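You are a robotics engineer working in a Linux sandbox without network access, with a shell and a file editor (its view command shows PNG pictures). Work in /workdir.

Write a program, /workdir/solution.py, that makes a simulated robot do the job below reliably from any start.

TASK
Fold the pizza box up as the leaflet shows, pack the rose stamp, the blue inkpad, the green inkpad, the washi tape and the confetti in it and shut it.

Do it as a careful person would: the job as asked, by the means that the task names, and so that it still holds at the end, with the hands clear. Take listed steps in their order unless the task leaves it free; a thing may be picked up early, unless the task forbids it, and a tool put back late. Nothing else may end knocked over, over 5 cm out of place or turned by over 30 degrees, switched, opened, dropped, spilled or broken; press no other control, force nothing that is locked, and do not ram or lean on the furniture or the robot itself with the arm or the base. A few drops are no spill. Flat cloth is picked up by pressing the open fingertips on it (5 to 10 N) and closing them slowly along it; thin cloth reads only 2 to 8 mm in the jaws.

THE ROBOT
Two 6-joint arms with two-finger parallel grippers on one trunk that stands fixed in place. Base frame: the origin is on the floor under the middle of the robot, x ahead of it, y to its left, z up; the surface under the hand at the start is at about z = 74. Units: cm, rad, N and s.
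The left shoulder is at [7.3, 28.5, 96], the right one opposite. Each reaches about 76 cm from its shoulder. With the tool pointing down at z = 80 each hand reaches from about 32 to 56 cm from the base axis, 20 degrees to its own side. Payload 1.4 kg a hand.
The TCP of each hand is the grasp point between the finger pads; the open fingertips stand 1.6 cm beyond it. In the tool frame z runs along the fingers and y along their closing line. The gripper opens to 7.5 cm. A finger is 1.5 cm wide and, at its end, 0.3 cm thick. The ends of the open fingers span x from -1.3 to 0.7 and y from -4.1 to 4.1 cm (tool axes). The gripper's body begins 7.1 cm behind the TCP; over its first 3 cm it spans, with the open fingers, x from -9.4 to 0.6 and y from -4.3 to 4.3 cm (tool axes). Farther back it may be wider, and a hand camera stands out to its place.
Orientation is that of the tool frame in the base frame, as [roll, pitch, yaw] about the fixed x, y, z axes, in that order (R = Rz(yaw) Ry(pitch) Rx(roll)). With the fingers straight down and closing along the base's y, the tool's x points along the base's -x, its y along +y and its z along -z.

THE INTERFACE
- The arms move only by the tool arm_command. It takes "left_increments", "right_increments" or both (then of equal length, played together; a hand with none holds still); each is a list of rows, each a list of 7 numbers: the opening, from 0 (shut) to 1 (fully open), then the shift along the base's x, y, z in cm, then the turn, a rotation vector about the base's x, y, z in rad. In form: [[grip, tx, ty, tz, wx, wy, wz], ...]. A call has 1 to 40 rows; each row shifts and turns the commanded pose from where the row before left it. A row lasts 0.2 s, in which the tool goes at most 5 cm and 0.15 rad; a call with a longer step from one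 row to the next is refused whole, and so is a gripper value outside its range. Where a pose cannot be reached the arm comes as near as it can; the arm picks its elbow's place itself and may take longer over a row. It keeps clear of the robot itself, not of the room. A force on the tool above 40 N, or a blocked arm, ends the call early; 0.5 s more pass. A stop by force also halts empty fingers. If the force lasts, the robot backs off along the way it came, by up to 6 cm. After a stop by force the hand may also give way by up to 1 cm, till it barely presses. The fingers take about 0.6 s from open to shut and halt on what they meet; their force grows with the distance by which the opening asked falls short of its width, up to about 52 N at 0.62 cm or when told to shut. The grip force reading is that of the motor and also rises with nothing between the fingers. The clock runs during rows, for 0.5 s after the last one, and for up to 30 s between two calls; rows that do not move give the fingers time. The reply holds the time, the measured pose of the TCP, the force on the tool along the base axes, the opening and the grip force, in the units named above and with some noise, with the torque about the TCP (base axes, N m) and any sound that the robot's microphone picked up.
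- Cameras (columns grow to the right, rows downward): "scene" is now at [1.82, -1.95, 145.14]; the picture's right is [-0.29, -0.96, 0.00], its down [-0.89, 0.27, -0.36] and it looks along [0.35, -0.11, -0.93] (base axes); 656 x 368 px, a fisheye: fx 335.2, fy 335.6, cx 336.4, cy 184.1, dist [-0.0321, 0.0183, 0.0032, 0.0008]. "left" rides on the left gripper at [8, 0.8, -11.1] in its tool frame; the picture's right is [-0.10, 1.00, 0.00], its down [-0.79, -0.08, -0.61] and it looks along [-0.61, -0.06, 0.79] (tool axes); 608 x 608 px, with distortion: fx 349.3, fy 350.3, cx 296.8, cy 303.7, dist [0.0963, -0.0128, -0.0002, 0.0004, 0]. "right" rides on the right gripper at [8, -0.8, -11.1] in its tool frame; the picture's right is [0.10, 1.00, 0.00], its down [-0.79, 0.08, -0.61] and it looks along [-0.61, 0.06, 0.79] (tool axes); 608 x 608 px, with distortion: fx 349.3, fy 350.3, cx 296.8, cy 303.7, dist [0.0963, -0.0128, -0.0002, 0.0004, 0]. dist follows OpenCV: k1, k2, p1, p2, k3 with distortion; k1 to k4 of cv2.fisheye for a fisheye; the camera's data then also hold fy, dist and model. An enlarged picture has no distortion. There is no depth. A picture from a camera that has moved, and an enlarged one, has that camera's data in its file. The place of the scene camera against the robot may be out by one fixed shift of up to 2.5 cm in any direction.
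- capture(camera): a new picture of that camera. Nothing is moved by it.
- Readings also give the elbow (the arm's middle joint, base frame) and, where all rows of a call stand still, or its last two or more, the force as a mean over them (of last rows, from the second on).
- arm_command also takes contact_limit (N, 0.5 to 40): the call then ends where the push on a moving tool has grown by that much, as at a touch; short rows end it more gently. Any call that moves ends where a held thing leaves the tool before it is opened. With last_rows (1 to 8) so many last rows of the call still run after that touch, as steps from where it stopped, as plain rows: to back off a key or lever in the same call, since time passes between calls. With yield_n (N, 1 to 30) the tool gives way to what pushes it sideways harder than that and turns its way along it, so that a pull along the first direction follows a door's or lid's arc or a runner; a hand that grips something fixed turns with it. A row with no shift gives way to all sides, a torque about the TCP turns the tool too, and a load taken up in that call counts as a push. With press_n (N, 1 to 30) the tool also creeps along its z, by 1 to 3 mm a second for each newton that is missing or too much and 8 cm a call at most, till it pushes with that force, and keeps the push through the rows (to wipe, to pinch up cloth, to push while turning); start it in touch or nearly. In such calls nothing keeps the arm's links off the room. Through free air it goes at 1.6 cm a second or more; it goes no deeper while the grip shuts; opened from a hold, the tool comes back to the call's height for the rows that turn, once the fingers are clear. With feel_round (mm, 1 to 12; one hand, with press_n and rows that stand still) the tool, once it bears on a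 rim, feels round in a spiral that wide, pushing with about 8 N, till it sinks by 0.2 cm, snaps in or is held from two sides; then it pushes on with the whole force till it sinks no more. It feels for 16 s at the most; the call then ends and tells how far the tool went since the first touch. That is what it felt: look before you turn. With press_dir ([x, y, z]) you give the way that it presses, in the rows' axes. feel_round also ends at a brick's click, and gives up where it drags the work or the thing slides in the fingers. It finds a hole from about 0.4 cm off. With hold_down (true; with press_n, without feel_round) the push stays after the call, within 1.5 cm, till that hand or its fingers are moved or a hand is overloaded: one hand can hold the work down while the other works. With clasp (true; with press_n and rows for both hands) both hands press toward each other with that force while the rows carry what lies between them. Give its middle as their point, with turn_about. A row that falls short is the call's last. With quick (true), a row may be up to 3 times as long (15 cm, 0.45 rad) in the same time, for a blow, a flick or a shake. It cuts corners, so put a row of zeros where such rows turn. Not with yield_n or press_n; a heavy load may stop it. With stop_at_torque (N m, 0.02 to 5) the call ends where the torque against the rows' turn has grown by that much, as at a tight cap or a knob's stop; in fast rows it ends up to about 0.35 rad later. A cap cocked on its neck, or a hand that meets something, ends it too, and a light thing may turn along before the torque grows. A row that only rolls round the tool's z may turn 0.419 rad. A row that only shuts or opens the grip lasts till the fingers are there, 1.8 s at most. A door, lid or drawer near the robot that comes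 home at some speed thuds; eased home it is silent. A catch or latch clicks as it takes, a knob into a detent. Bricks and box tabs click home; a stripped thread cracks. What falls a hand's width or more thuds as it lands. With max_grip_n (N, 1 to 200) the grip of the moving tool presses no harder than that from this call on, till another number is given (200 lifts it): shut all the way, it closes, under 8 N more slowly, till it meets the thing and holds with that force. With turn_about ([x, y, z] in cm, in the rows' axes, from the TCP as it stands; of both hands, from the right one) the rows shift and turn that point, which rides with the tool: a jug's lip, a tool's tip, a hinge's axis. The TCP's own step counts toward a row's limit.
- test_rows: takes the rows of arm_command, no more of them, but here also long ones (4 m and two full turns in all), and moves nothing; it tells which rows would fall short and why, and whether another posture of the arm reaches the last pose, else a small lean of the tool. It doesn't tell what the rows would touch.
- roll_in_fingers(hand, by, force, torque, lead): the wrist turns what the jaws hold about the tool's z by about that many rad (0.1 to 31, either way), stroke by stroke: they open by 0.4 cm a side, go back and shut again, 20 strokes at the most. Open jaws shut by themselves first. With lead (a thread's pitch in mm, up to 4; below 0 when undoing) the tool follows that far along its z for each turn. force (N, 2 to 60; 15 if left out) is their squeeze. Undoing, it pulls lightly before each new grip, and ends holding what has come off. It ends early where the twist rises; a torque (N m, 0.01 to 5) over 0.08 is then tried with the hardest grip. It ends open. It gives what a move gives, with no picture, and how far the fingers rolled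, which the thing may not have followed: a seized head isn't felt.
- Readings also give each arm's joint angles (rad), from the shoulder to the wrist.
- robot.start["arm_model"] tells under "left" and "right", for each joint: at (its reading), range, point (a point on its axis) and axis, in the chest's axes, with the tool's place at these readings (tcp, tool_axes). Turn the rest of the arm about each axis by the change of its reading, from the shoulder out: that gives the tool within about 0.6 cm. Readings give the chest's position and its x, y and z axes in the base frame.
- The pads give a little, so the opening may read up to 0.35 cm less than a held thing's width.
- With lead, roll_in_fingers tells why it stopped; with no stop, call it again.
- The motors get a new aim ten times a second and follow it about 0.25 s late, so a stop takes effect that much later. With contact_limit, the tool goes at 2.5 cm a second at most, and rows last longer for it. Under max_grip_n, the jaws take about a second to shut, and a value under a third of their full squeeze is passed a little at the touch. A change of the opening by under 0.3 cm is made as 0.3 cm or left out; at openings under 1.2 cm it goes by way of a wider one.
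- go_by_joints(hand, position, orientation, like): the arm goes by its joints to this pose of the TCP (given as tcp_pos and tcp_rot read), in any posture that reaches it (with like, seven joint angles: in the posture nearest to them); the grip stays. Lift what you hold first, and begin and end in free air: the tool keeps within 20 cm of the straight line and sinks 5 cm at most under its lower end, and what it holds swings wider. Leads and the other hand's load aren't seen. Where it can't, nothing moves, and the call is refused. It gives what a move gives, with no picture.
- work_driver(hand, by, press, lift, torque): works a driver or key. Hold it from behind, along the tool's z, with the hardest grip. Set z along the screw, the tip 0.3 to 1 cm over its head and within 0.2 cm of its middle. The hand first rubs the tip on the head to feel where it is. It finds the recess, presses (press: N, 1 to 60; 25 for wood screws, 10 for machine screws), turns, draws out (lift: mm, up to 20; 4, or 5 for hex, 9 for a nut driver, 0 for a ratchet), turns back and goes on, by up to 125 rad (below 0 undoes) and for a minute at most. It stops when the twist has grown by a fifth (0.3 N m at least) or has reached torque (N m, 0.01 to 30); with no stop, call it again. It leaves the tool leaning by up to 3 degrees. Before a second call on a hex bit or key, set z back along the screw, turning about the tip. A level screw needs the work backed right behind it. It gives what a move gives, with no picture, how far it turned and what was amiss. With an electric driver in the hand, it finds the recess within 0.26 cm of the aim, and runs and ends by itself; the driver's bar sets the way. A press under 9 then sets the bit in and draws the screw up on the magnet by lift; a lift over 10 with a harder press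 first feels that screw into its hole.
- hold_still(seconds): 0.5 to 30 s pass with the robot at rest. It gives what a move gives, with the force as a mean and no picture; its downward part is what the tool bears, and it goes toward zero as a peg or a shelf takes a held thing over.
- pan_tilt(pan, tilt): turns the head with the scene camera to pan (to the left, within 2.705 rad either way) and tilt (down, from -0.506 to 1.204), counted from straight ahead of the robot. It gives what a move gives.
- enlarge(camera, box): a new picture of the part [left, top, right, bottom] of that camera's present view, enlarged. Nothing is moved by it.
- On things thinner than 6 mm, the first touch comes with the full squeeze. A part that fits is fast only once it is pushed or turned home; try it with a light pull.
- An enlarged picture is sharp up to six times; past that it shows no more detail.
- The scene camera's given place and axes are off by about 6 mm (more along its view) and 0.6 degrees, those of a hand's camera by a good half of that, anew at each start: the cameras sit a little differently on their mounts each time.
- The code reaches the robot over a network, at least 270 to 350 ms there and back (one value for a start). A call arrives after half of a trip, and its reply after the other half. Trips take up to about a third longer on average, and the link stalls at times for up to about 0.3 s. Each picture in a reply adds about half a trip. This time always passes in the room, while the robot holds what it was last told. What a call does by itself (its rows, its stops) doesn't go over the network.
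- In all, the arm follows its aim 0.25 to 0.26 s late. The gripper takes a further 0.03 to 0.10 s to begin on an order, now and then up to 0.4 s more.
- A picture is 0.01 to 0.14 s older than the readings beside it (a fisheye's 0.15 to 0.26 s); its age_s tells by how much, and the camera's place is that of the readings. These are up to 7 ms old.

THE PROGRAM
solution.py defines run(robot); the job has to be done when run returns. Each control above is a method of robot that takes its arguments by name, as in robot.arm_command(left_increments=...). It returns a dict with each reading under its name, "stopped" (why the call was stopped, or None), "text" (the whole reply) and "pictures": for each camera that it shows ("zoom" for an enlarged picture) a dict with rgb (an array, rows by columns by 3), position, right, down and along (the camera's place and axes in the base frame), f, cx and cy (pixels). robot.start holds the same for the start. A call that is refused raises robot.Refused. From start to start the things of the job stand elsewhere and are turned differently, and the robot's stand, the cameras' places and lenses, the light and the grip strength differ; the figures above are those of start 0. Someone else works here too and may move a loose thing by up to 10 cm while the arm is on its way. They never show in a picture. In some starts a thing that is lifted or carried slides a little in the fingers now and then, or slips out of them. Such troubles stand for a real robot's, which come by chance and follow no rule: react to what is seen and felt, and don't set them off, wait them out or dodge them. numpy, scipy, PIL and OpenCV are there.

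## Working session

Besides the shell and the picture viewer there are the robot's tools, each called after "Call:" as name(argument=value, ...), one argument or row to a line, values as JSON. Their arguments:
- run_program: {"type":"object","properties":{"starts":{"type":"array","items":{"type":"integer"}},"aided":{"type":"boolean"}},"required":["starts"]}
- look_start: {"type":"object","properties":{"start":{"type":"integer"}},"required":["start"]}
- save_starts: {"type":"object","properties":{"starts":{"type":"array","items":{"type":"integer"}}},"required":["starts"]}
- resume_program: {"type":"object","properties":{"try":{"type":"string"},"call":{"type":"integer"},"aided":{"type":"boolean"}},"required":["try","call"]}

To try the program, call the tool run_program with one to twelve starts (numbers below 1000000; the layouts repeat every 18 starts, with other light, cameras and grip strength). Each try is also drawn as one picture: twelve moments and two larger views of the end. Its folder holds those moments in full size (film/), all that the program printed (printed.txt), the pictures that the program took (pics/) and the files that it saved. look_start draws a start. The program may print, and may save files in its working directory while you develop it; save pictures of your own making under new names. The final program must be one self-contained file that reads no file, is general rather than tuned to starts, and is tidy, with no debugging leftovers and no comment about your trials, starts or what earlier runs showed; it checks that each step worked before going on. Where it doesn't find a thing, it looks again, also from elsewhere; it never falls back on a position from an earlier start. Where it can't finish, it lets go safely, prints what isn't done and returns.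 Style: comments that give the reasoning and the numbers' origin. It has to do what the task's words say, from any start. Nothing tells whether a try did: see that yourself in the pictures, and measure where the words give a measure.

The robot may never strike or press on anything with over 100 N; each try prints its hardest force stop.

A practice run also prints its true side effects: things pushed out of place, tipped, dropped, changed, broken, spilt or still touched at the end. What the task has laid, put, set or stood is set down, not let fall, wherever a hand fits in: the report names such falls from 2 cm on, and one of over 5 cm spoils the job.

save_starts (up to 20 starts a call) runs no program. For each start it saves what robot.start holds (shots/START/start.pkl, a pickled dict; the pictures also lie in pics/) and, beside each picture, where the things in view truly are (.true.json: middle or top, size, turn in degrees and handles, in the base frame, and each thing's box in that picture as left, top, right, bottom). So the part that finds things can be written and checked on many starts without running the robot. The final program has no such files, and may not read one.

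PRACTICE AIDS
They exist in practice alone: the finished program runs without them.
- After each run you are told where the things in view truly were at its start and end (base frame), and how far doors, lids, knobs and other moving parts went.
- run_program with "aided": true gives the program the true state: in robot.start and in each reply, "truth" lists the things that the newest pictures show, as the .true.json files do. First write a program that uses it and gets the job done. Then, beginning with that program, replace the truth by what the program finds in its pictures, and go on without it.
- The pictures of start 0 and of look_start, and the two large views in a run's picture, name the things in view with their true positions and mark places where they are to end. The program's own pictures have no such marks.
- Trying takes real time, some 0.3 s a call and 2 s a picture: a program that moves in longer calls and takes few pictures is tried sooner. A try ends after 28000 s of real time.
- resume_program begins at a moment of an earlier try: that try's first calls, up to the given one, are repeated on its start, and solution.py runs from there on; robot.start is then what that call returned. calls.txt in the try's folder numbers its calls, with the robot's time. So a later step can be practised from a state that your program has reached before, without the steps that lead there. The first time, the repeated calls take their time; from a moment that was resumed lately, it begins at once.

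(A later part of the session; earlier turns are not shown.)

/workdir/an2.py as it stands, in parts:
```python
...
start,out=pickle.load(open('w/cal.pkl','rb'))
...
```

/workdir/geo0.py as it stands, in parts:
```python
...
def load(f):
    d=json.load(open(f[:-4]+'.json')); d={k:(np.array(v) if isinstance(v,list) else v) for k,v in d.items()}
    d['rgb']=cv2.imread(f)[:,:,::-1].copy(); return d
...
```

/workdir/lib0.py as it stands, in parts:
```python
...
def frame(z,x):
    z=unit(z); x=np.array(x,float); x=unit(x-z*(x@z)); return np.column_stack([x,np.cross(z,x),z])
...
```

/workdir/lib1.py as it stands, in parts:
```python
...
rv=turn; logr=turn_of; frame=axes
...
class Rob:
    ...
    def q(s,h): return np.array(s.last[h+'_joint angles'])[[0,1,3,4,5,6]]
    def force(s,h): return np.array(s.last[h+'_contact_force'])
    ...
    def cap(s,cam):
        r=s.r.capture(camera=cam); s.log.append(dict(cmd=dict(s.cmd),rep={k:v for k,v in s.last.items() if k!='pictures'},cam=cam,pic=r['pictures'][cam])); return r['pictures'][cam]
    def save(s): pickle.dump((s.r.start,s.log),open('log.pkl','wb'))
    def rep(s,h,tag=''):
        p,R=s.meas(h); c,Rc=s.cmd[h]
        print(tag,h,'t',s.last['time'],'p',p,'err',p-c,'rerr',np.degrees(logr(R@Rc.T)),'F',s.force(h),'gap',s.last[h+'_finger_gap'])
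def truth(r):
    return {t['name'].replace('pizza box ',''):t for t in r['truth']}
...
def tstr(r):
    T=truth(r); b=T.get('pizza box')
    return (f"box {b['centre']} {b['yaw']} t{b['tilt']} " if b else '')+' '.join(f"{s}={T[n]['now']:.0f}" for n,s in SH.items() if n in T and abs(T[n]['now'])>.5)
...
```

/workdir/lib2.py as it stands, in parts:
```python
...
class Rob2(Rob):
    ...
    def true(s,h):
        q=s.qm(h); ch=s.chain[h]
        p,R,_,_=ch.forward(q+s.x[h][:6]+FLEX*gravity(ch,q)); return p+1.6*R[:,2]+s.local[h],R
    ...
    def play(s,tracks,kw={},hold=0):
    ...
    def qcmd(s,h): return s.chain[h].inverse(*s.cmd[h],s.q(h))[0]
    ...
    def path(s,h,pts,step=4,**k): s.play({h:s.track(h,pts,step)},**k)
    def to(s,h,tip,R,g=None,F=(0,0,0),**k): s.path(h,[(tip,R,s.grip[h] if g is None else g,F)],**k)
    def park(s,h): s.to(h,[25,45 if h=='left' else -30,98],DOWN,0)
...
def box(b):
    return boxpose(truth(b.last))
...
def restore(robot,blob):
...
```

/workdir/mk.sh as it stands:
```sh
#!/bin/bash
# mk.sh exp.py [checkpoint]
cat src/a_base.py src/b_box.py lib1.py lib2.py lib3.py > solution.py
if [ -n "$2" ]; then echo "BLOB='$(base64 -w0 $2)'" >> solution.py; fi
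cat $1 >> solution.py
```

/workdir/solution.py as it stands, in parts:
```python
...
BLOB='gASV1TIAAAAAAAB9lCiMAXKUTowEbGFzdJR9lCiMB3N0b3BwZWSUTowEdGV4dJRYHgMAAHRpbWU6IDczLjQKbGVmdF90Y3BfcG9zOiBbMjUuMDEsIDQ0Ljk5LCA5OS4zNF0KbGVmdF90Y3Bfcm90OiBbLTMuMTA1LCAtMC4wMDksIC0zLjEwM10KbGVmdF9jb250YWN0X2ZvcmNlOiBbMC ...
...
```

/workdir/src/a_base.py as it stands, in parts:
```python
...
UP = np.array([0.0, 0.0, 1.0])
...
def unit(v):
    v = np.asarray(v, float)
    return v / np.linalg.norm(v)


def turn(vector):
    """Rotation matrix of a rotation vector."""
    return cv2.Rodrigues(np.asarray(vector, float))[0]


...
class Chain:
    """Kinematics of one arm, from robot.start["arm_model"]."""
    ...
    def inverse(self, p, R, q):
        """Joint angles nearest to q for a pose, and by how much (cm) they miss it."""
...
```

View /workdir/start0/pics/000_scene.png

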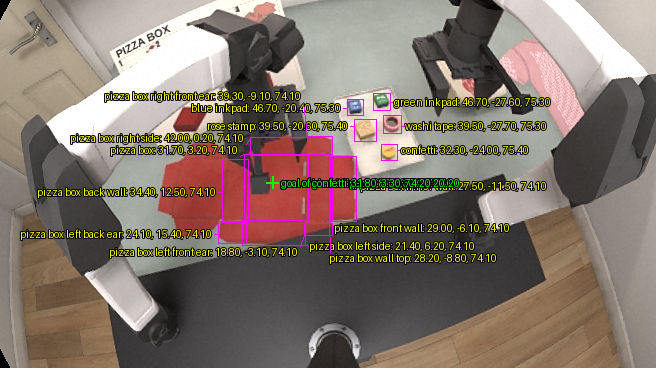

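View /workdir/runs/011_start16/film.png

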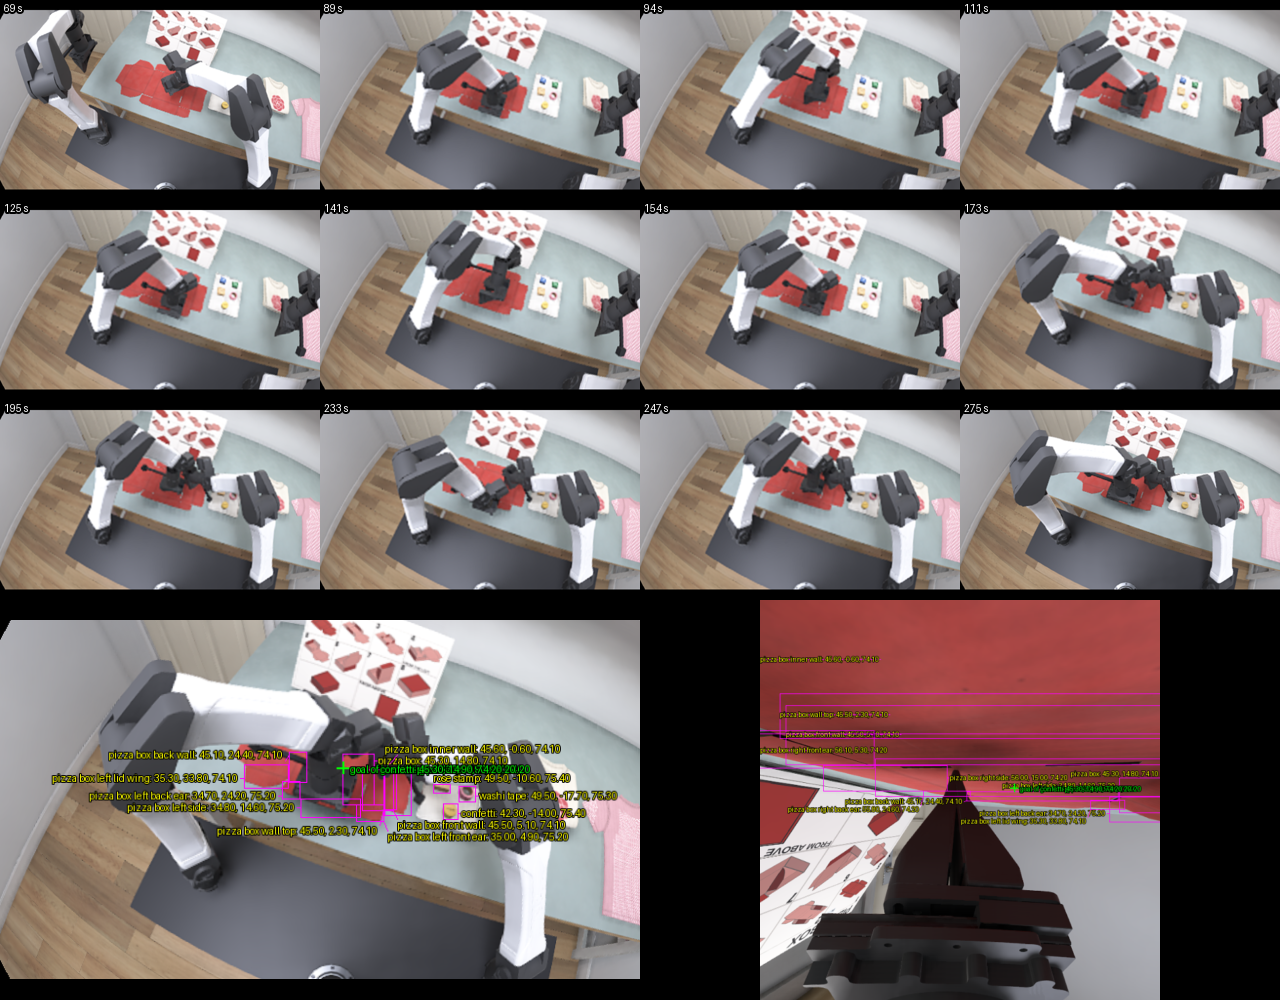

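```bash
cd /workdir; cat runs/011_start16/printed.txt; cat runs/011_start16/calls.txt | tail -30; cat e5.py
```

```text
NOTE ['stopped in row 4 (right hand): the arm was blocked (hand on something outside); the commanded pose is now the measured one']
[-0.7  0.1 -1.2] box [45.3, 14.8, 74.1] 1.0 t0 LS=24 RS=1
75 [-1.5  1.3  0. ] [ 0.22 -0.19  0.03] box [45.3, 14.8, 74.1] 1.0 t0 LS=24 RS=1
   free box [45.3, 14.8, 74.1] 1.0 t0 LS=24 RS=1
90 [-1.3  0.3  1.3] [ 0.13 -0.34 -0.08] box [45.3, 14.8, 74.1] 1.0 t0 LS=24 RS=1
   free box [45.3, 14.8, 74.1] 1.0 t0 LS=24 RS=1
110 [-2.7  2.3  0.6] [ 0.11 -0.26  0.07] box [45.3, 14.8, 74.1] 1.0 t0 LS=24 RS=1
   free box [45.3, 14.8, 74.1] 1.0 t0 LS=24 RS=1
130 [-1.1  0.9 -0.6] [ 0.01 -0.14  0.01] box [45.3, 14.8, 74.1] 1.0 t0 LS=24 RS=1
   free box [45.3, 14.8, 74.1] 1.0 t0 LS=24 RS=1
150 [ 0.   0.5 -0.1] [-0.05 -0.17  0.04] box [45.3, 14.8, 74.1] 1.0 t0 LS=24 RS=1
   free box [45.3, 14.8, 74.1] 1.0 t0 LS=24 RS=1
170 [-1.4  0.8  1.5] [-0.12 -0.12  0.25] box [45.3, 14.8, 74.1] 1.0 t0 LS=24 RS=1
   free box [45.3, 14.8, 74.1] 1.0 t0 LS=24 RS=1
box [45.3, 14.8, 74.1] 1.0 t0 LS=24 RS=1
[-3.7  1.5  8.4] box [45.3, 14.8, 74.1] 1.0 t0 LS=24 RS=1
box [45.3, 14.8, 74.1] 1.0 t0 LS=24 RS=1
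   free box [45.3, 14.8, 74.1] 1.0 t0 LS=24 RS=1
box [45.3, 14.8, 74.1] 1.0 t0 LS=24 RS=1
72 157.2 s capture
73 160.7 s arm_command
74 162.8 s arm_command
75 164.2 s arm_command
76 165.8 s arm_command
77 169.5 s arm_command
78 171.2 s arm_command
79 173.5 s arm_command
80 174.9 s arm_command
81 177.3 s arm_command
82 179.4 s arm_command
83 181.7 s arm_command
84 184.0 s arm_command
85 186.6 s arm_command
86 189.2 s arm_command
87 192.1 s arm_command
88 194.9 s arm_command
89 198.0 s arm_command
90 201.1 s arm_command
91 204.4 s arm_command
92 207.9 s arm_command
93 211.6 s arm_command
94 232.6 s hold_still
95 236.3 s arm_command
96 247.3 s hold_still
97 247.6 s capture
98 251.6 s arm_command
99 272.5 s hold_still
100 274.2 s arm_command
101 274.5 s capture
def run(robot):
    b=restore(robot,BLOB)
    c=np.array([42.8,14.5,74.0]); B=rv([0,0,np.radians(0)])
    W=lambda u,v,z: c+B@np.array([u,v,z])
    h='left'; sg=-1; name='left side'
    def pose(tilt,gap,ui,zi=0):
        R=B@rv([0,-sg*tilt,0])@frame([0,0,-1],[0,1,0]); yo=R[:,1]*np.sign(R[:,1]@B[:,0])*sg
        return W(sg*ui,0,zi)+yo*gap/2,R,yo
    def grip(g,G=200,hold=3): b.play({h:([b.qcmd(h)],[g])},kw=dict(max_grip_n=G),hold=hold)
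    ang=lambda: truth(b.last)[name]['now']
    N,G=15,8; F=np.array([0,0,-N])
    for it in range(4):
        c,B=box(b); a0=ang()
        if a0>50: break
        tip,R,yo=pose(0,7.4,6.8,7); b.to(h,tip,R,7.4/7.5,hold=2); b.local[h]*=0; o=b.observe(h,c,B) if it==0 else None
        if o: print('pnp-model',o[0]-o[2],np.degrees(logr(o[1]@o[3].T))); b.fit(h)
        tip,R,yo=pose(-.035,7.4,6.8,1); b.to(h,tip,R,step=2)
        tip,R,yo=pose(-.035,7.4,6.8,.4); b.to(h,tip,R,F=(0,0,-5),hold=1); b.rep(h,'down')
        b.local[h][2]-=(b.true(h)[0]-yo*3.7)[2]-74.16; print(b.local[h])
        tip,R,yo=pose(-.035,7.4,6.8,.16); b.to(h,tip,R,F=np.r_[F,np.cross(-yo*2.5,F)],hold=1)
        grip(0,G,5); print('gap',b.last[h+'_finger_gap'],b.last[h+'_finger_force'],tstr(b.last)); b.cap(h)
        gap=b.last[h+'_finger_gap']; t,R=b.true(h); ui=sg*((t-yo*gap/2-c)@B)[0]; print('ui',ui)
        pts=[]
        for a in [2,8,14,20,26]:
            tip,R,yo=pose(np.radians(a),gap,ui,.16); pts.append((tip,R,0,np.r_[F,np.cross(-yo*gap/2,F)]))
        b.path(h,pts); t,R=b.true(h); gap=b.last[h+'_finger_gap']
        print(a,round(np.degrees(np.arcsin(R[0,2])),1),t-yo*gap/2-c,b.force(h),'gap',gap,tstr(b.last)); b.cap(h)
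        tip,R,yo=pose(np.radians(a),gap,ui,0.5); b.to(h,tip,R)
        grip(1); print('open',tstr(b.last))
        tip,R,yo=pose(np.radians(a),7.4,ui,7); b.to(h,tip,R); print('back',tstr(b.last))
    c,B=box(b)
    if ang()>35:
        tip,R,yo=pose(0,7.4,6.5,7); b.to(h,tip,R,7.4/7.5)
        tip,R,yo=pose(0,7.4,6.5,.16); b.to(h,tip,R,step=2); b.to(h,tip,R,F=np.r_[F,np.cross(-yo*3.7,F)])
        for gap in [6,5,4,3,2,1.6]:
            tip,R,yo=pose(-.03,gap,6.5,.16); b.to(h,tip,R,gap/7.5,F=np.r_[F,np.cross(-yo*gap/2,F)],hold=1); print('close',b.last[h+'_finger_gap'],b.last[h+'_finger_force'],b.force(h),tstr(b.last))
        b.cap(h)
        for a in [0,15,30,40]:
            c,B=box(b)
            tip,R,yo=pose(0,0,7.8,2); b.to(h,tip,R,.4); grip(0,15)
            t=np.radians(a); tip,R,yo=pose(t,0,8.13-2*np.sin(t),2*np.cos(t)); b.to(h,tip,R,hold=1); print('over',a,b.force(h),tstr(b.last))
            tip,R,yo=pose(t/3,0,8.13-2*np.sin(t/3),2*np.cos(t/3)); b.to(h,tip,R,.6,hold=3); print('  free',tstr(b.last))
        b.cap(h)
        b.to(h,W(-8,0,9),R,1); print(tstr(b.last)); print(tstr(robot.hold_still(seconds=30)))
    b.save()
```

```bash
cd /workdir; ls runs/011_start16/film runs/011_start16/pics | tail -40; python3 - <<'E'
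import pickle,numpy as np
np.set_printoptions(precision=2,suppress=True,linewidth=200)
s,log=pickle.load(open('runs/011_start16/log.pkl','rb'))
print([ (t['name'],t.get('centre'),t.get('yaw')) for t in s['truth'] if t['name']=='pizza box'])
for l in log[:10]:
    r=l['rep']; print(r['time'],r['left_tcp_pos'],r['left_tcp_rot'],r['left_finger_gap'],r['left_contact_force'],r['right_tcp_pos'],r['right_contact_force'])
E
```

```text
runs/011_start16/film:
00_69s.png
01_89s.png
02_94s.png
03_111s.png
04_125s.png
05_141s.png
06_154s.png
07_173s.png
08_195s.png
09_233s.png
10_247s.png
11_275s.png

runs/011_start16/pics:
126_left.json
126_left.png
131_left.json
131_left.png
[('pizza box', [44.1, 14.6, 74.1], 1.0)]
165.8 [28.04, 18.14, 84.69] [-3.1, 0.007, 1.623] 0.0 [4.3, -2.0, -1.3] [24.67, -30.24, 99.56] [0.8, -0.1, -0.4]
169.5 [27.99, 18.18, 84.65] [-3.098, 0.006, 1.625] 0.0 [2.4, 0.1, 0.1] [47.68, 8.11, 79.04] [-2.0, -2.0, 2.0]
171.2 [27.98, 18.17, 84.65] [-3.098, 0.005, 1.623] 0.0 [1.4, -0.6, -0.5] [47.97, 8.14, 76.05] [-1.1, 0.1, 2.0]
173.5 [27.98, 18.21, 84.64] [-3.096, 0.007, 1.625] 0.0 [-0.3, -0.2, 0.5] [48.04, 8.53, 76.09] [1.0, 0.1, -0.7]
174.9 [28.8, 17.18, 75.95] [2.829, 0.009, 1.618] 0.0 [0.1, 0.7, 2.8] [47.84, 8.21, 75.79] [0.0, 0.4, -0.3]
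177.3 [32.93, 17.51, 78.55] [2.833, 0.002, 1.616] 0.0 [-0.7, 0.1, -1.2] [47.83, 8.2, 75.78] [-0.7, 0.0, 0.8]
179.4 [34.61, 17.44, 79.37] [-3.108, 0.007, 1.627] 0.0 [-1.5, 1.3, 0.0] [47.82, 8.2, 75.77] [0.0, -0.1, -0.4]
181.7 [31.58, 17.42, 77.75] [2.84, 0.011, 1.618] 0.0 [1.0, -0.5, -0.8] [47.82, 8.19, 75.76] [0.4, -0.2, 1.4]
184.0 [35.55, 17.33, 79.38] [-3.108, 0.014, 1.628] 0.0 [-1.3, 0.3, 1.3] [47.81, 8.18, 75.75] [-0.2, -0.1, 0.7]
186.6 [31.46, 17.41, 77.69] [2.841, 0.01, 1.616] 0.0 [-0.2, -0.8, -0.9] [47.8, 8.17, 75.74] [-1.0, -0.8, -0.3]
```

```bash
cd /workdir; cat > e6.py <<'E'
def run(robot):
    b=restore(robot,BLOB); b.local['left'][2]=-.4; b.local['right'][2]=-.3
    c,B=box(b)
    W=lambda u,v,z: c+B@np.array([u,v,z])
    h='left'
    d=unit([0.2,0.9,0]); Rh=frame(d*np.sin(.7)+[0,0,-np.cos(.7)],-d)
    b.to(h,W(-16,4,9),B@frame([0,0,-1],[0,1,0]),0); b.cap(h)
    c,B=box(b); print(c)
    b.to('right',W(4,-5,4),Rh); b.to('right',W(4,-5,.5),Rh,step=1); b.to('right',W(4,-5,.2),Rh,F=(0,0,-7)); b.rep('right')
    c,B=box(b); print(c)
    R=B@rv([0,-.35,0])@frame([0,0,-1],[0,1,0]); R0=B@frame([0,0,-1],[0,1,0])
    def P(a,r): t=np.radians(a); return W(-8.13-r*np.cos(t)-.3*np.sin(t),3,r*np.sin(t))
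    b.to(h,W(-14.5,3,.6),R,0)
    b.path(h,[(W(-12.4,3,.6),R,0,(0,0,0))]+[(P(a,3.7),R,0,(0,0,0)) for a in range(20,61,10)],step=1); print(b.force(h),tstr(b.last))
    for top in [75,90,110,130,150,170]:
        pts=[(P(a,3.7),R0,0,(0,0,0)) for a in list(range(60,top,15))+[top]]
        b.path(h,pts,step=1.5,hold=2); print(top,b.force(h),b.true(h)[0]-P(top,3.7),tstr(b.last))
        b.path(h,pts[::-1]+[(P(30,4.),R,0,(0,0,0))],step=1.5,hold=2); print('   free',tstr(b.last))
    print(tstr(robot.hold_still(seconds=20)))
    pts=[(P(a,3.7),R0,0,(0,0,0)) for a in list(range(60,171,15))]
    b.path(h,pts+[(P(175,3.7),R0,0,(0,0,-8))],step=1.5,hold=2); print(b.force(h),tstr(b.last)); print(tstr(robot.hold_still(seconds=10)))
    b.cap(h)
    b.path(h,pts[::-1]+[(P(40,4.),R,0,(0,0,0))],step=1.5,hold=2); print('   free',tstr(b.last))
    print(tstr(robot.hold_still(seconds=20)))
    b.to(h,W(-16,4,12),R0); b.cap(h)
    b.save()
E
./mk.sh e6.py runs/008_start16/cal.ck
```

```text
(no output)
```

Call:
resume_program(
  try="runs/010_start16",
  call=75,
  aided=true,
)

```text
start 16: the program ran to its end; ended at 274 s after 27 calls; force stops 0; side effects: kit box is still touched; picture: runs/012_start16/film.png
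truly, at the start (base frame, cm): pizza box middle [42.8, 14.5, 74.1], turned 0.0 degrees; rose stamp middle [49.5, -10.6, 75.4], turned -85.0 degrees; blue inkpad middle [56.7, -10.4, 75.3], turned -94.0 degrees; green inkpad middle [56.7, -17.6, 75.3], turned -86.0 degrees; washi tape middle [49.5, -17.7, 75.3], turned -90.0 degrees; confetti middle [42.3, -14.0, 75.4], turned -90.0 degrees; pizza box left front ear middle [32.2, 4.8, 74.1], turned to -0.0 degrees (shut 90.0, open 0.0); pizza box left side middle [32.1, 14.5, 74.1], turned to -0.0 degrees (shut 90.0, open 0.0); pizza box front wall middle [42.8, 4.8, 74.1], turned to -0.0 degrees (shut 90.0, open 0.0); pizza box wall top middle [42.8, 2.0, 74.1], turned to -0.0 degrees (shut 90.0, open 0.0); pizza box inner wall middle [42.8, -0.8, 74.1], turned to -0.0 degrees (shut 90.0, open 0.0); pizza box left back ear middle [32.2, 24.1, 74.1], turned to 0.0 degrees (shut 90.0, open 0.0); pizza box back wall middle [42.8, 24.1, 74.1], turned to -0.0 degrees (shut 90.0, open 0.0); pizza box right front ear middle [53.5, 4.8, 74.1], turned to -0.0 degrees (shut 90.0, open 0.0); pizza box right side middle [53.6, 14.5, 74.1], turned to -0.0 degrees (shut 90.0, open 0.0); pizza box left lid wing middle [33.2, 33.7, 74.1], turned to 0.0 degrees (shut 90.0, open 0.0)
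truly, at the end (base frame, cm): pizza box middle [45.1, 15.0, 74.1], turned -5.0 degrees; rose stamp middle [49.5, -10.6, 75.4], turned -85.0 degrees; pizza box inside top [45.1, 15.2, 74.2], turned -5.0 degrees; blue inkpad middle [56.7, -10.4, 75.3], turned -94.0 degrees; green inkpad middle [56.7, -17.6, 75.3], turned -86.0 degrees; washi tape middle [49.5, -17.7, 75.3], turned -90.0 degrees; confetti middle [42.3, -14.0, 75.4], turned -90.0 degrees; pizza box front wall middle [44.2, 5.4, 74.2], turned to 0.7 degrees (shut 90.0, open 0.0); pizza box wall top middle [44.0, 2.5, 74.2], turned to -0.1 degrees (shut 90.0, open 0.0); pizza box right front ear middle [54.9, 4.4, 74.2], turned to 0.7 degrees (shut 90.0, open 0.0); pizza box inner wall middle [43.8, -0.3, 74.2], turned to -0.0 degrees (shut 90.0, open 0.0); pizza box right side middle [55.7, 14.1, 74.2], turned to 0.8 degrees (shut 90.0, open 0.0); pizza box left front ear middle [33.8, 6.2, 75.0], turned to -0.0 degrees (shut 90.0, open 0.0); pizza box left side middle [34.6, 15.9, 75.1], turned to 21.1 degrees (shut 90.0, open 0.0); pizza box left back ear middle [35.4, 25.4, 75.1], turned to 0.1 degrees (shut 90.0, open 0.0); pizza box back wall middle [45.9, 24.6, 74.1], turned to -0.0 degrees (shut 90.0, open 0.0)
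truly, parts that move: pizza box left front ear turns from 90 (shut) to 0 (open) degrees: -0 at the start, -0 to -0 on the way, -0 at the end; pizza box left side turns from 90 (shut) to 0 (open) degrees: -0 at the start, -0 to 49.9 on the way, 21.1 at the end; pizza box front wall turns from 90 (shut) to 0 (open) degrees: -0 at the start, -0 to 0.9 on the way, 0.7 at the end; pizza box wall top turns from 90 (shut) to 0 (open) degrees: -0 at the start, -0.1 to -0 on the way, -0.1 at the end; pizza box inner wall turns from 90 (shut) to 0 (open) degrees: -0 at the start, -0 to -0 on the way, -0 at the end; pizza box left back ear turns from 90 (shut) to 0 (open) degrees: 0 at the start, 0 to 0.2 on the way, 0.1 at the end; pizza box back wall turns from 90 (shut) to 0 (open) degrees: -0 at the start, -1.2 to -0 on the way, -0 at the end; pizza box right front ear turns from 90 (shut) to 0 (open) degrees: -0 at the start, -0 to 0.8 on the way, 0.7 at the end
[44.1 14.6 74. ]
 right t 173.0 p [47.81  7.9  75.65] err [2.36 2.54 4.24] rerr [ 5.6  -5.46  0.58] F [3.2 0.9 8.3] gap 0.0
[44.1 14.6 74. ]
[-1.2 -0.5 -2.5] box [44.4, 14.8, 74.2] -1.0 t0 LS=44 RS=1 BW=-1
75 [-2.8  1.4 -0.9] [-1.68  0.62 -0.08] box [44.7, 14.9, 74.2] -3.0 t1 LS=50 RS=1 RFE=1 FW=1 BW=-1
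   free box [44.7, 14.9, 74.1] -3.0 t0 LS=28 RS=1 RFE=1 FW=1
90 [-3.6  1.1  0.8] [-2.28  0.74 -0.08] box [45.0, 15.0, 74.1] -5.0 t0 LS=47 RS=1 RFE=1 FW=1
   free box [45.0, 15.0, 74.1] -5.0 t0 LS=26 RS=1 RFE=1 FW=1
110 [-0.9  0.3  0.6] [ 0.12 -0.22  0.32] box [45.0, 15.0, 74.1] -5.0 t0 LS=25 RS=1 RFE=1 FW=1
   free box [45.0, 15.0, 74.1] -5.0 t0 LS=22 RS=1 RFE=1 FW=1
130 [-0.7 -0.2 -0.3] [ 0.06 -0.12  0.24] box [45.0, 15.0, 74.1] -5.0 t0 LS=22 RS=1 RFE=1 FW=1
   free box [45.0, 15.0, 74.1] -5.0 t0 LS=21 RS=1 RFE=1 FW=1
150 [-0.3 -0.2 -0.3] [-0.03 -0.04  0.27] box [45.0, 15.0, 74.1] -5.0 t0 LS=21 RS=1 RFE=1 FW=1
   free box [45.0, 15.0, 74.1] -5.0 t0 LS=21 RS=1 RFE=1 FW=1
170 [-1.6  1.1  0. ] [-0.14 -0.08  0.43] box [45.0, 15.0, 74.1] -5.0 t0 LS=21 RS=1 RFE=1 FW=1
   free box [45.0, 15.0, 74.1] -5.0 t0 LS=21 RS=1 RFE=1 FW=1
box [45.0, 15.0, 74.1] -5.0 t0 LS=21 RS=1 RFE=1 FW=1
NOTE ['the left forearm leant on something, up to 6 N']
[-2.4  1.   3.4] box [45.0, 15.0, 74.1] -5.0 t0 LS=21 RS=1 RFE=1 FW=1
box [45.1, 15.0, 74.1] -5.0 t0 LS=21 RS=1 RFE=1 FW=1
NOTE ['the left forearm leant on something, up to 6 N']
   free box [45.1, 15.0, 74.1] -5.0 t0 LS=21 RS=1 RFE=1 FW=1
box [45.1, 15.0, 74.1] -5.0 t0 LS=21 RS=1 RFE=1 FW=1
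```

```bash
cd /workdir; cat > lib4.py <<'E'
HINGE={'left side':((-8.13,0),(-1,0),5.17),'right side':((8.13,0),(1,0),5.17),'left lid wing':((-7.66,20.4),(-1,0),4.49),'right lid wing':((7.66,20.4),(1,0),4.49),'lid flap':((0,25.4),(0,1),4.55),'inner wall':((0,-12.23),(0,-1),5.67)}
def ang(b,name):
    T=truth(b.last); 
    if name not in T: return np.nan
    return T[name]['now']+(T['wall top']['now'] if name=='inner wall' and 'wall top' in T else 0)
class Nip:
    """x inward from the crease, z up"""
    def __init__(s,b,h,name,side=None,Tmax=.5):
        s.b,s.h,s.name=b,h,name; s.update(); s.L=HINGE[name][2]
        best=[]
        for s.side in ([1,-1] if side is None else [side]):
            w=0
            for T in (0,Tmax):
                tip,R=s.pose(T,7.4,1,0); ch=b.chain[h]; q,m=ch.inverse(tip-1.6*R[:,2],R,np.r_[b.q(h)[:3],1.2,1.5,0]*[1,1,1,1,1,1] if 0 else np.r_[b.q(h)[:5],0]); w+=m*10+abs(q[5])*.1
            best.append((w,s.side))
        s.side=min(best)[1]; print(name,best)
    def update(s):
        c,B=box(s.b); o,out,_=HINGE[s.name]; s.o=c+B@np.r_[o,0]; s.inw=-B@np.r_[out,0]; s.al=np.cross(UP,s.inw)
    def pose(s,T,gap,x,z):
        """pose of the middle of the tips, with the inner tip's pad edge at x,z"""
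        R=frame(-UP*np.cos(T)-s.inw*np.sin(T),s.al*s.side); yo=-s.inw*np.cos(T)+UP*np.sin(T)
        return s.o+s.inw*x+UP*z+yo*gap/2+.3*R[:,0],R
    def pt(s,T,gap,x,z,N=0,g=None):
        tip,R=s.pose(T,gap,x,z); F=-N*UP; yo=-s.inw*np.cos(T)+UP*np.sin(T)
        return tip,R,(gap/7.5 if g is None else g),np.r_[F,np.cross(-yo*gap/2,F)]
    def state(s):
        t,R=s.b.true(s.h); gap=s.b.last[s.h+'_finger_gap']; T=np.arcsin(-R[:,2]@s.inw); yo=-s.inw*np.cos(T)+UP*np.sin(T); p=t-yo*gap/2-s.o
        return T,gap,p@s.inw,p[2]
    def say(s,tag):
        T,gap,x,z=s.state(); b=s.b
        print(f'  {tag}: T {np.degrees(T):.0f} gap {gap:.2f} x {x:.2f} z {z:.2f} Fz {b.force(s.h)[2]:.0f} G {b.last[s.h+"_finger_force"]:.0f}',tstr(b.last))
    def grip(s,g,G=200,hold=3): s.b.play({s.h:([s.b.qcmd(s.h)],[g])},kw=dict(max_grip_n=G),hold=hold)
    def hover(s,x=1.3,T=0,z=7,look=True):
        s.b.path(s.h,[s.pt(T,7.4,x,z)],kw=dict(max_grip_n=200))
        if look: s.b.cap(s.h); s.update()
    def land(s,a,N=15,T=-.03,touch=False):
        b=s.b
        b.path(s.h,[s.pt(T,7.4,a,1.2)],step=2)
        if touch:
            b.path(s.h,[s.pt(T,7.4,a,.16,4)],hold=1); b.local[s.h][2]-=s.state()[3]-.16; print('  local',b.local[s.h])
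        b.path(s.h,[s.pt(T,7.4,a,.16,N)],hold=1)
    def leave(s,T,gap,x,z=.16):
        b=s.b; b.path(s.h,[s.pt(T,gap,x,z+.5,0,b.grip[s.h])]); s.grip(1)
        b.path(s.h,[s.pt(T/2,7.4,x,7)])
    def lift(s,a=1.3,N=15,G=8,Tm=27,touch=False):
        b=s.b; s.hover(a); s.land(a,N,touch=touch); s.grip(0,G,5); s.say('shut'); T,gap,x,z=s.state()
        b.path(s.h,[s.pt(np.radians(t),gap,x,.16,N,0) for t in np.linspace(0,Tm,5)]); s.say('tilt')
        s.leave(np.radians(Tm),gap,x); s.say('free')
    def stand(s,th0,G=12,Tm=27,a=.5):
        b=s.b; s.hover(a); s.land(a,2); s.grip(0,G,5); s.say('shut'); T,gap,x,z=s.state()
        hh=s.L*np.sin(np.radians(th0))-.1
        def P(th,T=0):
            th=np.radians(th); r=s.L-hh/np.sin(th-T); g=hh/np.tan(th-T)+.1
            return s.pt(T,max(g,0),-r*np.cos(th)+.1,r*np.sin(th)+.1,2,0)
        b.path(s.h,[P(t) for t in np.linspace(th0+3,45,6)],step=1); s.say('45')
        b.path(s.h,[P(t) for t in (52,60,70,80,89)],step=1); s.say('90')
        b.path(s.h,[P(89+t,np.radians(t)) for t in np.linspace(5,Tm,5)],step=1); s.say('over')
        b.path(s.h,[P(89+t,np.radians(t)) for t in np.linspace(Tm,-10,4)],step=2); s.grip(1); b.path(s.h,[s.pt(0,7.4,3,8)]); s.say('free')
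    def nip(s,a,g1,Tm=27,N=12):
        b=s.b; T=np.radians(Tm); s.hover(a,0,8)
        b.path(s.h,[s.pt(0,7.4,a,1.2),s.pt(T,7.4,a,.8),s.pt(T,7.4,a,.3,N)],step=2,hold=1); s.say('land')
        gs=np.linspace(7.4,g1,12)[1:]
        b.path(s.h,[s.pt(T,g,a,.3,N) for g in gs],kw=dict(max_grip_n=20),hold=2); s.say('nip')
        b.path(s.h,[s.pt(T,g,a,.3,N) for g in np.linspace(g1,7.4,6)[1:]]+[s.pt(T,7.4,a,1),s.pt(0,7.4,a,2),s.pt(0,7.4,a,8)]); s.say('free')
E
sed -i 's/lib3.py >/lib3.py lib4.py >/' mk.sh
cat > e7.py <<'E'
def run(robot):
    b=restore(robot,BLOB); b.local['left'][2]=-.3
    b.park('right')
    for name in ['left side','right side']:
        n=Nip(b,'left',name)
        for k in range(4):
            print(name,'lift',k); n.lift(touch=k==0)
            if ang(b,name)>12: break
        print('stand'); n.stand(ang(b,name))
        for k in range(2):
            th=ang(b,name)
            if not 35<th<85: break
            a=min(5,(7.1-n.L*np.cos(np.radians(th-27)))/np.cos(np.radians(27)),7.1-n.L*np.cos(np.radians(th))); print('nip a',a)
            n.nip(a,1.6)
    print(tstr(robot.hold_still(seconds=20)))
    b.save()
E
./mk.sh e7.py runs/008_start16/cal.ck
```

```text
(no output)
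```

Call:
resume_program(
  try="runs/008_start16",
  call=30,
  aided=true,
)

```text
start 16: the program ran to its end; ended at 239 s after 67 calls; force stops 0; side effects: none; picture: runs/013_start16/film.png
truly, at the start (base frame, cm): pizza box middle [42.8, 14.5, 74.1], turned 0.0 degrees; rose stamp middle [49.5, -10.6, 75.4], turned -85.0 degrees; blue inkpad middle [56.7, -10.4, 75.3], turned -94.0 degrees; green inkpad middle [56.7, -17.6, 75.3], turned -86.0 degrees; washi tape middle [49.5, -17.7, 75.3], turned -90.0 degrees; confetti middle [42.3, -14.0, 75.4], turned -90.0 degrees; pizza box left front ear middle [32.2, 4.8, 74.1], turned to -0.0 degrees (shut 90.0, open 0.0); pizza box left side middle [32.1, 14.5, 74.1], turned to -0.0 degrees (shut 90.0, open 0.0); pizza box front wall middle [42.8, 4.8, 74.1], turned to -0.0 degrees (shut 90.0, open 0.0); pizza box wall top middle [42.8, 2.0, 74.1], turned to -0.0 degrees (shut 90.0, open 0.0); pizza box inner wall middle [42.8, -0.8, 74.1], turned to -0.0 degrees (shut 90.0, open 0.0); pizza box left back ear middle [32.2, 24.1, 74.1], turned to 0.0 degrees (shut 90.0, open 0.0); pizza box back wall middle [42.8, 24.1, 74.1], turned to -0.0 degrees (shut 90.0, open 0.0); pizza box right front ear middle [53.5, 4.8, 74.1], turned to -0.0 degrees (shut 90.0, open 0.0); pizza box right side middle [53.6, 14.5, 74.1], turned to -0.0 degrees (shut 90.0, open 0.0); pizza box left lid wing middle [33.2, 33.7, 74.1], turned to 0.0 degrees (shut 90.0, open 0.0)
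truly, at the end (base frame, cm): pizza box middle [39.5, 13.7, 74.1], turned -1.0 degrees; rose stamp middle [49.5, -10.6, 75.4], turned -85.0 degrees; pizza box inside top [39.5, 13.8, 74.2], turned -1.0 degrees; blue inkpad middle [56.7, -10.4, 75.3], turned -94.0 degrees; green inkpad middle [56.7, -17.6, 75.3], turned -86.0 degrees; washi tape middle [49.5, -17.7, 75.3], turned -90.0 degrees; confetti middle [42.3, -14.0, 75.4], turned -90.0 degrees; pizza box right side middle [49.8, 13.5, 75.6], turned to 34.4 degrees (shut 90.0, open 0.0); pizza box right back ear middle [50.0, 23.1, 75.6], turned to 0.2 degrees (shut 90.0, open 0.0); pizza box right front ear middle [49.5, 3.8, 75.6], turned to 0.2 degrees (shut 90.0, open 0.0); pizza box back wall middle [39.7, 23.3, 74.1], turned to 0.0 degrees (shut 90.0, open 0.0); pizza box front wall middle [39.3, 4.0, 74.1], turned to 0.3 degrees (shut 90.0, open 0.0); pizza box wall top middle [39.3, 1.2, 74.2], turned to -0.0 degrees (shut 90.0, open 0.0); pizza box inner wall middle [39.2, -1.6, 74.2], turned to -0.0 degrees (shut 90.0, open 0.0); pizza box leaflet middle [74.8, 18.3, 87.3], turned -99.0 degrees; pizza box lid middle [39.9, 32.5, 74.1], turned to -0.0 degrees (shut 90.0, open 0.0)
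truly, parts that move: pizza box left front ear turns from 90 (shut) to 0 (open) degrees: -0 at the start, -0 to 0.2 on the way, 0 at the end; pizza box left side turns from 90 (shut) to 0 (open) degrees: -0 at the start, -0 to 34.5 on the way, 14.4 at the end; pizza box front wall turns from 90 (shut) to 0 (open) degrees: -0 at the start, -0 to 0.4 on the way, 0.3 at the end; pizza box wall top turns from 90 (shut) to 0 (open) degrees: -0 at the start, -0 to -0 on the way, -0 at the end; pizza box inner wall turns from 90 (shut) to 0 (open) degrees: -0 at the start, -0 to -0 on the way, -0 at the end; pizza box left back ear turns from 90 (shut) to 0 (open) degrees: 0 at the start, 0 to 0.2 on the way, 0.1 at the end; pizza box back wall turns from 90 (shut) to 0 (open) degrees: -0 at the start, -0 to 0.5 on the way, 0 at the end; pizza box right front ear turns from 90 (shut) to 0 (open) degrees: -0 at the start, -0 to 0.3 on the way, 0.2 at the end
x [42.3, 14.3, 74.1] 0.0 t0 LS=8
  free: T 14 gap 7.50 x 0.46 z 6.78 Fz -1 G 0 box [42.5, 14.3, 74.1] 0.0 t0 LS=8
left side lift 1
  shut: T -1 gap 5.61 x 0.07 z 0.08 Fz 16 G 10 box [42.3, 14.3, 74.1] 0.0 t0 LS=8
  tilt: T 26 gap 4.95 x 0.13 z 0.38 Fz 15 G 5 box [42.5, 14.3, 74.1] 0.0 t0 LS=34
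  free: T 14 gap 7.50 x 0.17 z 6.91 Fz -1 G 0 box [42.8, 14.4, 74.1] 1.0 t0 LS=14
stand
  shut: T -1 gap 3.96 x -1.35 z 0.42 Fz 5 G 9 box [42.4, 14.4, 74.1] 0.0 t0 LS=17
  45: T 1 gap 2.10 x -2.37 z 2.07 Fz -2 G 0 box [42.9, 14.5, 74.1] 1.0 t0 LS=15
  90: T 0 gap 0.00 x -0.28 z 3.75 Fz 0 G 28 box [42.9, 14.5, 74.1] 1.0 t0 LS=15
  over: T 26 gap 0.00 x 2.08 z 3.21 Fz 0 G 26 box [42.9, 14.5, 74.1] 1.0 t0 LS=15
  free: T -0 gap 7.50 x 2.90 z 7.81 Fz 0 G 0 box [42.9, 14.5, 74.1] 1.0 t0 LS=15
right side [(np.float64(0.36646083422261466), 1), (np.float64(0.2330958629761597), -1)]
right side lift 0
  local [ 0.    0.   -0.79]
  shut: T -2 gap 6.54 x 1.11 z -0.01 Fz 15 G 9 box [43.0, 14.5, 74.1] 1.0 t0 LS=15
  tilt: T 25 gap 4.50 x 1.10 z -0.18 Fz 15 G 0 box [43.1, 14.5, 74.1] 1.0 t0 LS=15 RS=9
  free: T 14 gap 7.50 x 1.12 z 7.27 Fz -0 G 0 box [43.4, 14.5, 74.1] 1.0 t0 LS=15 RS=9
right side lift 1
  shut: T -2 gap 6.78 x 1.28 z -0.00 Fz 15 G 8 box [43.6, 14.4, 74.1] 1.0 t0 LS=15 RS=9
  tilt: T 26 gap 5.85 x 1.40 z -0.18 Fz 15 G 3 box [43.3, 14.4, 74.1] 1.0 t0 LS=15 RS=42
  free: T 14 gap 7.50 x 1.57 z 7.04 Fz -0 G 0 box [42.3, 14.5, 74.1] 0.0 t0 LS=15 RS=17
stand
unreachable left [54.72 15.   81.79] 0.38 [ 0.38  1.35  0.24  1.54  1.57 -1.18]
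clipped left [ 0.    0.    0.06 -0.04  0.    0.  ]
  shut: T -1 gap 3.03 x -1.86 z 0.92 Fz 5 G 9 box [42.5, 14.4, 74.1] 0.0 t0 LS=15 RS=28
  45: T -1 gap 2.19 x -1.51 z 1.75 Fz 1 G 5 box [41.8, 14.7, 74.1] 0.0 t0 LS=15 RS=38
  90: T -2 gap 1.14 x 1.16 z 2.93 Fz -1 G 8 box [39.3, 14.8, 74.2] 0.0 t1 LS=14 RS=56
  over: T 25 gap 1.17 x 2.76 z 3.00 Fz 4 G 8 box [39.3, 14.7, 74.1] -1.0 t0 LS=14 RS=83
unreachable left [51.11 14.8  78.55] 2.16 [ 0.39  1.43  0.21  1.54  1.51 -1.19]
clipped left [ 0.    0.    0.09 -0.03  0.    0.  ]
  free: T 1 gap 7.50 x 2.55 z 8.36 Fz -0 G 0 box [42.5, 13.8, 74.1] 0.0 t0 LS=14 RS=46
nip a 2.485519537764207
  land: T 25 gap 7.47 x 3.12 z -0.17 Fz 13 G 0 box [42.6, 13.8, 74.1] 0.0 t0 LS=14 RS=46
  nip: T 30 gap 3.69 x 2.01 z 0.45 Fz 14 G 18 box [39.9, 13.7, 74.1] -1.0 t0 LS=14 RS=39
  free: T -1 gap 7.41 x 2.79 z 7.30 Fz -1 G 0 box [39.5, 13.7, 74.1] -1.0 t0 LS=14 RS=34
box [39.5, 13.7, 74.1] -1.0 t0 LS=14 RS=34
```

```bash
cd /workdir; head -12 runs/013_start16/printed.txt; ls runs/013_start16/pics | head -30
```

```text
left side [(np.float64(0.204920258704063), 1), (np.float64(0.3847775801060085), -1)]
left side lift 0
  local [ 0.    0.   -0.41]
  shut: T -1 gap 6.09 x 0.42 z 0.07 Fz 16 G 8 box [42.5, 14.4, 74.1] 0.0 t0 
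  tilt: T 24 gap 3.36 x 0.32 z 0.39 Fz 16 G 0 box [42.3, 14.3, 74.1] 0.0 t0 LS=8
  free: T 14 gap 7.50 x 0.46 z 6.78 Fz -1 G 0 box [42.5, 14.3, 74.1] 0.0 t0 LS=8
left side lift 1
  shut: T -1 gap 5.61 x 0.07 z 0.08 Fz 16 G 10 box [42.3, 14.3, 74.1] 0.0 t0 LS=8
  tilt: T 26 gap 4.95 x 0.13 z 0.38 Fz 15 G 5 box [42.5, 14.3, 74.1] 0.0 t0 LS=34
  free: T 14 gap 7.50 x 0.17 z 6.91 Fz -1 G 0 box [42.8, 14.4, 74.1] 1.0 t0 LS=14
stand
  shut: T -1 gap 3.96 x -1.35 z 0.42 Fz 5 G 9 box [42.4, 14.4, 74.1] 0.0 t0 LS=17
045_left.json
045_left.png
058_left.json
058_left.png
070_left.json
070_left.png
084_left.json
084_left.png
097_left.json
097_left.png
107_left.json
107_left.png
121_left.json
121_left.png
```

View /workdir/runs/013_start16/film.png

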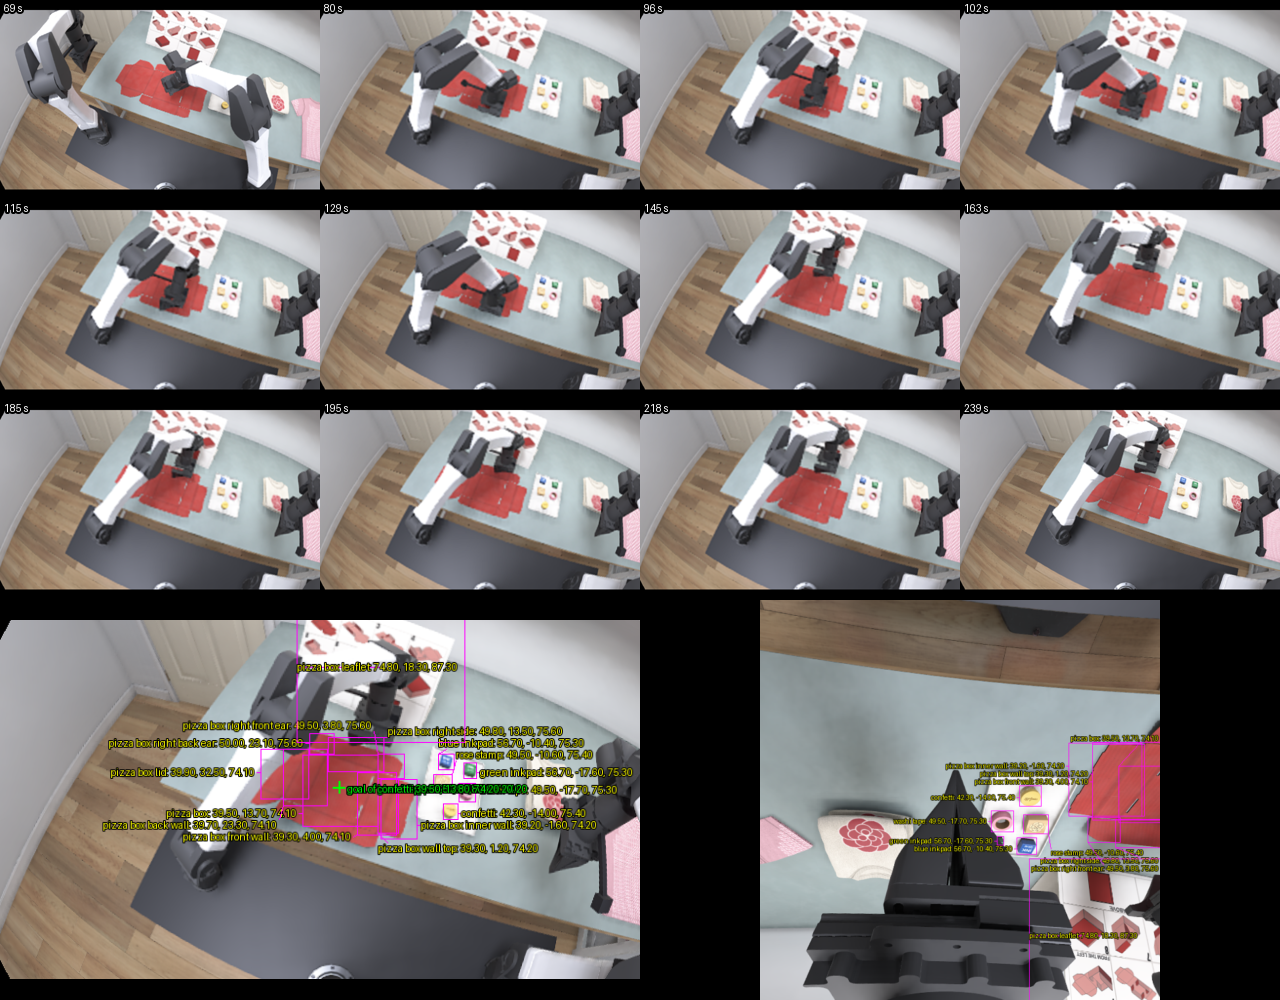

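```bash
cd /workdir; cat > an6.py <<'E'
import pickle,json,glob
exec(open('src/a_base.py').read()); exec(open('src/b_box.py').read())
np.set_printoptions(precision=1,suppress=True,linewidth=200)
for s in range(18):
    T={}
    for f in glob.glob(f'shots/{s}/**/*.true.json',recursive=True):
        d=json.load(open(f)); 
        for t in (d if isinstance(d,list) else d['things']): T[t['name']]=t
    b=T['pizza box']; c=np.array(b['centre'][:2]); B=turn([0,0,np.radians(b['yaw'])])[:2,:2]
    it=[np.array(T[n]['centre'][:2]) for n in ('rose stamp','blue inkpad','green inkpad','washi tape','confetti') if n in T]
    lf=T.get('pizza box leaflet')
    print(s,c,b['yaw'],'items',np.min(it,0),np.max(it,0),len(it),'rel',np.min((it-c)@B,0),np.max((it-c)@B,0),'leaf',lf and ((np.array(lf['centre'][:2])-c)@B,lf['yaw']-b['yaw']))
print(list(T)); print(T['pizza box'], lf)
st=pickle.load(open('shots/0/start.pkl','rb')); ch=Chain(st,'left'); print(np.round(ch.low,2).tolist(),np.round(ch.high,2).tolist()); print(ch.points,ch.dirs,ch.at)
E
python3 an6.py
```

```text
0 [31.7  3.2] -16.0 items [ 32.3 -27.7] [ 46.7 -20.4] 5 rel [  8.1 -27.6] [ 22.9 -18.6] leaf None
1 [47.9 20.4] -9.0 items [ 36.1 -22.5] [ 50.8 -14.7] 5 rel [ -5.5 -43.6] [  9.2 -36. ] leaf None
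2 [45.4 16. ] 22.0 items [ 42.7 -17.7] [ 57.1 -10.4] 5 rel [-13.7 -35.5] [  1.  -26.3] leaf None
3 [44.4 13.5] 3.0 items [ 33.7 -28. ] [ 46.4 -15.3] 5 rel [-12.5 -41.5] [ -0.2 -28.5] leaf None
4 [36.7 21.1] 8.0 items [ 32.3 -12.7] [46.7 -5.4] 5 rel [ -8.5 -34.8] [  6.2 -26.8] leaf None
5 [37.  19.5] 3.0 items [ 38.7 -15.9] [53.2 -8.3] 5 rel [  0.  -35.8] [ 14.4 -28.6] leaf None
6 [38.  16.1] 6.0 items [ 31.5 -28.8] [ 39.9 -14. ] 5 rel [-10.3 -44.2] [ -1.4 -29.4] leaf None
7 [46.5 17.4] 5.0 items [ 46.5 -21.1] [60.4 -9.8] 5 rel [ -2.4 -39.2] [ 11.  -27.1] leaf None
8 [46.4 29.1] 5.0 items [ 39.4 -16.5] [46.9 -1.9] 5 rel [-10.9 -45.4] [ -2.8 -30.7] leaf None
9 [39.2 20.8] -5.0 items [ 40.3 -17.5] [47.7 -2.9] 5 rel [  3.5 -37.8] [ 10.9 -23.3] leaf None
10 [42.7 29.2] 10.0 items [32.5 -5.4] [47.2  2.2] 5 rel [-16.  -33.6] [ -1.1 -24.9] leaf None
11 [33.   9.3] -5.0 items [ 26.8 -28.1] [ 41.6 -20.3] 5 rel [ -3.  -37.2] [ 11.6 -29.9] leaf None
12 [31.8 14.5] -19.0 items [ 37.1 -25.2] [ 44.3 -10.8] 5 rel [ 15.7 -35.7] [ 24.7 -20.9] leaf None
13 [52.3 23. ] -2.0 items [ 43.4 -19.4] [52.5 -4.6] 5 rel [ -7.9 -42.4] [  1.4 -27.7] leaf None
14 [32.3 19.2] -8.0 items [ 30.7 -16.3] [45.4 -7.1] 5 rel [  2.1 -33.7] [ 17.  -25.2] leaf None
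15 [33.7 20.4] -15.0 items [ 29.9 -19.4] [39.3 -4.6] 5 rel [  3.5 -37.2] [ 14.8 -23.4] leaf None
16 [42.8 14.5] 0.0 items [ 42.3 -17.7] [ 56.7 -10.4] 5 rel [ -0.5 -32.2] [ 13.9 -24.9] leaf None
17 [33.4 18.1] -10.0 items [ 30.9 -20. ] [40.  -5.2] 5 rel [  2.8 -37.9] [ 11. -23.] leaf None
['pizza box', 'rose stamp', 'pizza box inside', 'blue inkpad', 'green inkpad', 'washi tape', 'confetti', 'gift goods tray', 'pizza box front wall', 'pizza box left front ear', 'pizza box wall top', 'pizza box inner wall', 'pizza box left side', 'pizza box right front ear', 'pizza box right side', 'pizza box left back ear']
{'name': 'pizza box', 'centre': [33.4, 18.1, 74.1], 'size': [16.2, 14.1, 0.2], 'yaw': -10.0, 'tilt': 0, 'foot_top_z': [74.0, 74.2], 'box': [323, 94, 501, 265]} None
[-2.58, -1.54, 0.03, -1.54, 0.03, -2.06] [3.02, 2.06, 3.05, 1.54, 3.11, 2.06]
[[  6.   30.   91.9]
 [  7.3  28.5  96. ]
 [ 14.8  20.2 119.9]
 [ 31.6   1.4 119.4]
 [ 34.3  -1.6 112. ]
 [ 31.7   1.4 108.4]] [[ 0.   0.  -1. ]
 [ 0.7  0.7  0. ]
 [ 0.7  0.7  0. ]
 [ 0.7  0.7  0. ]
 [ 0.7 -0.7  0. ]
 [-0.   0.   1. ]] [0.8 0.4 1.4 1.3 1.6 0.8]
```

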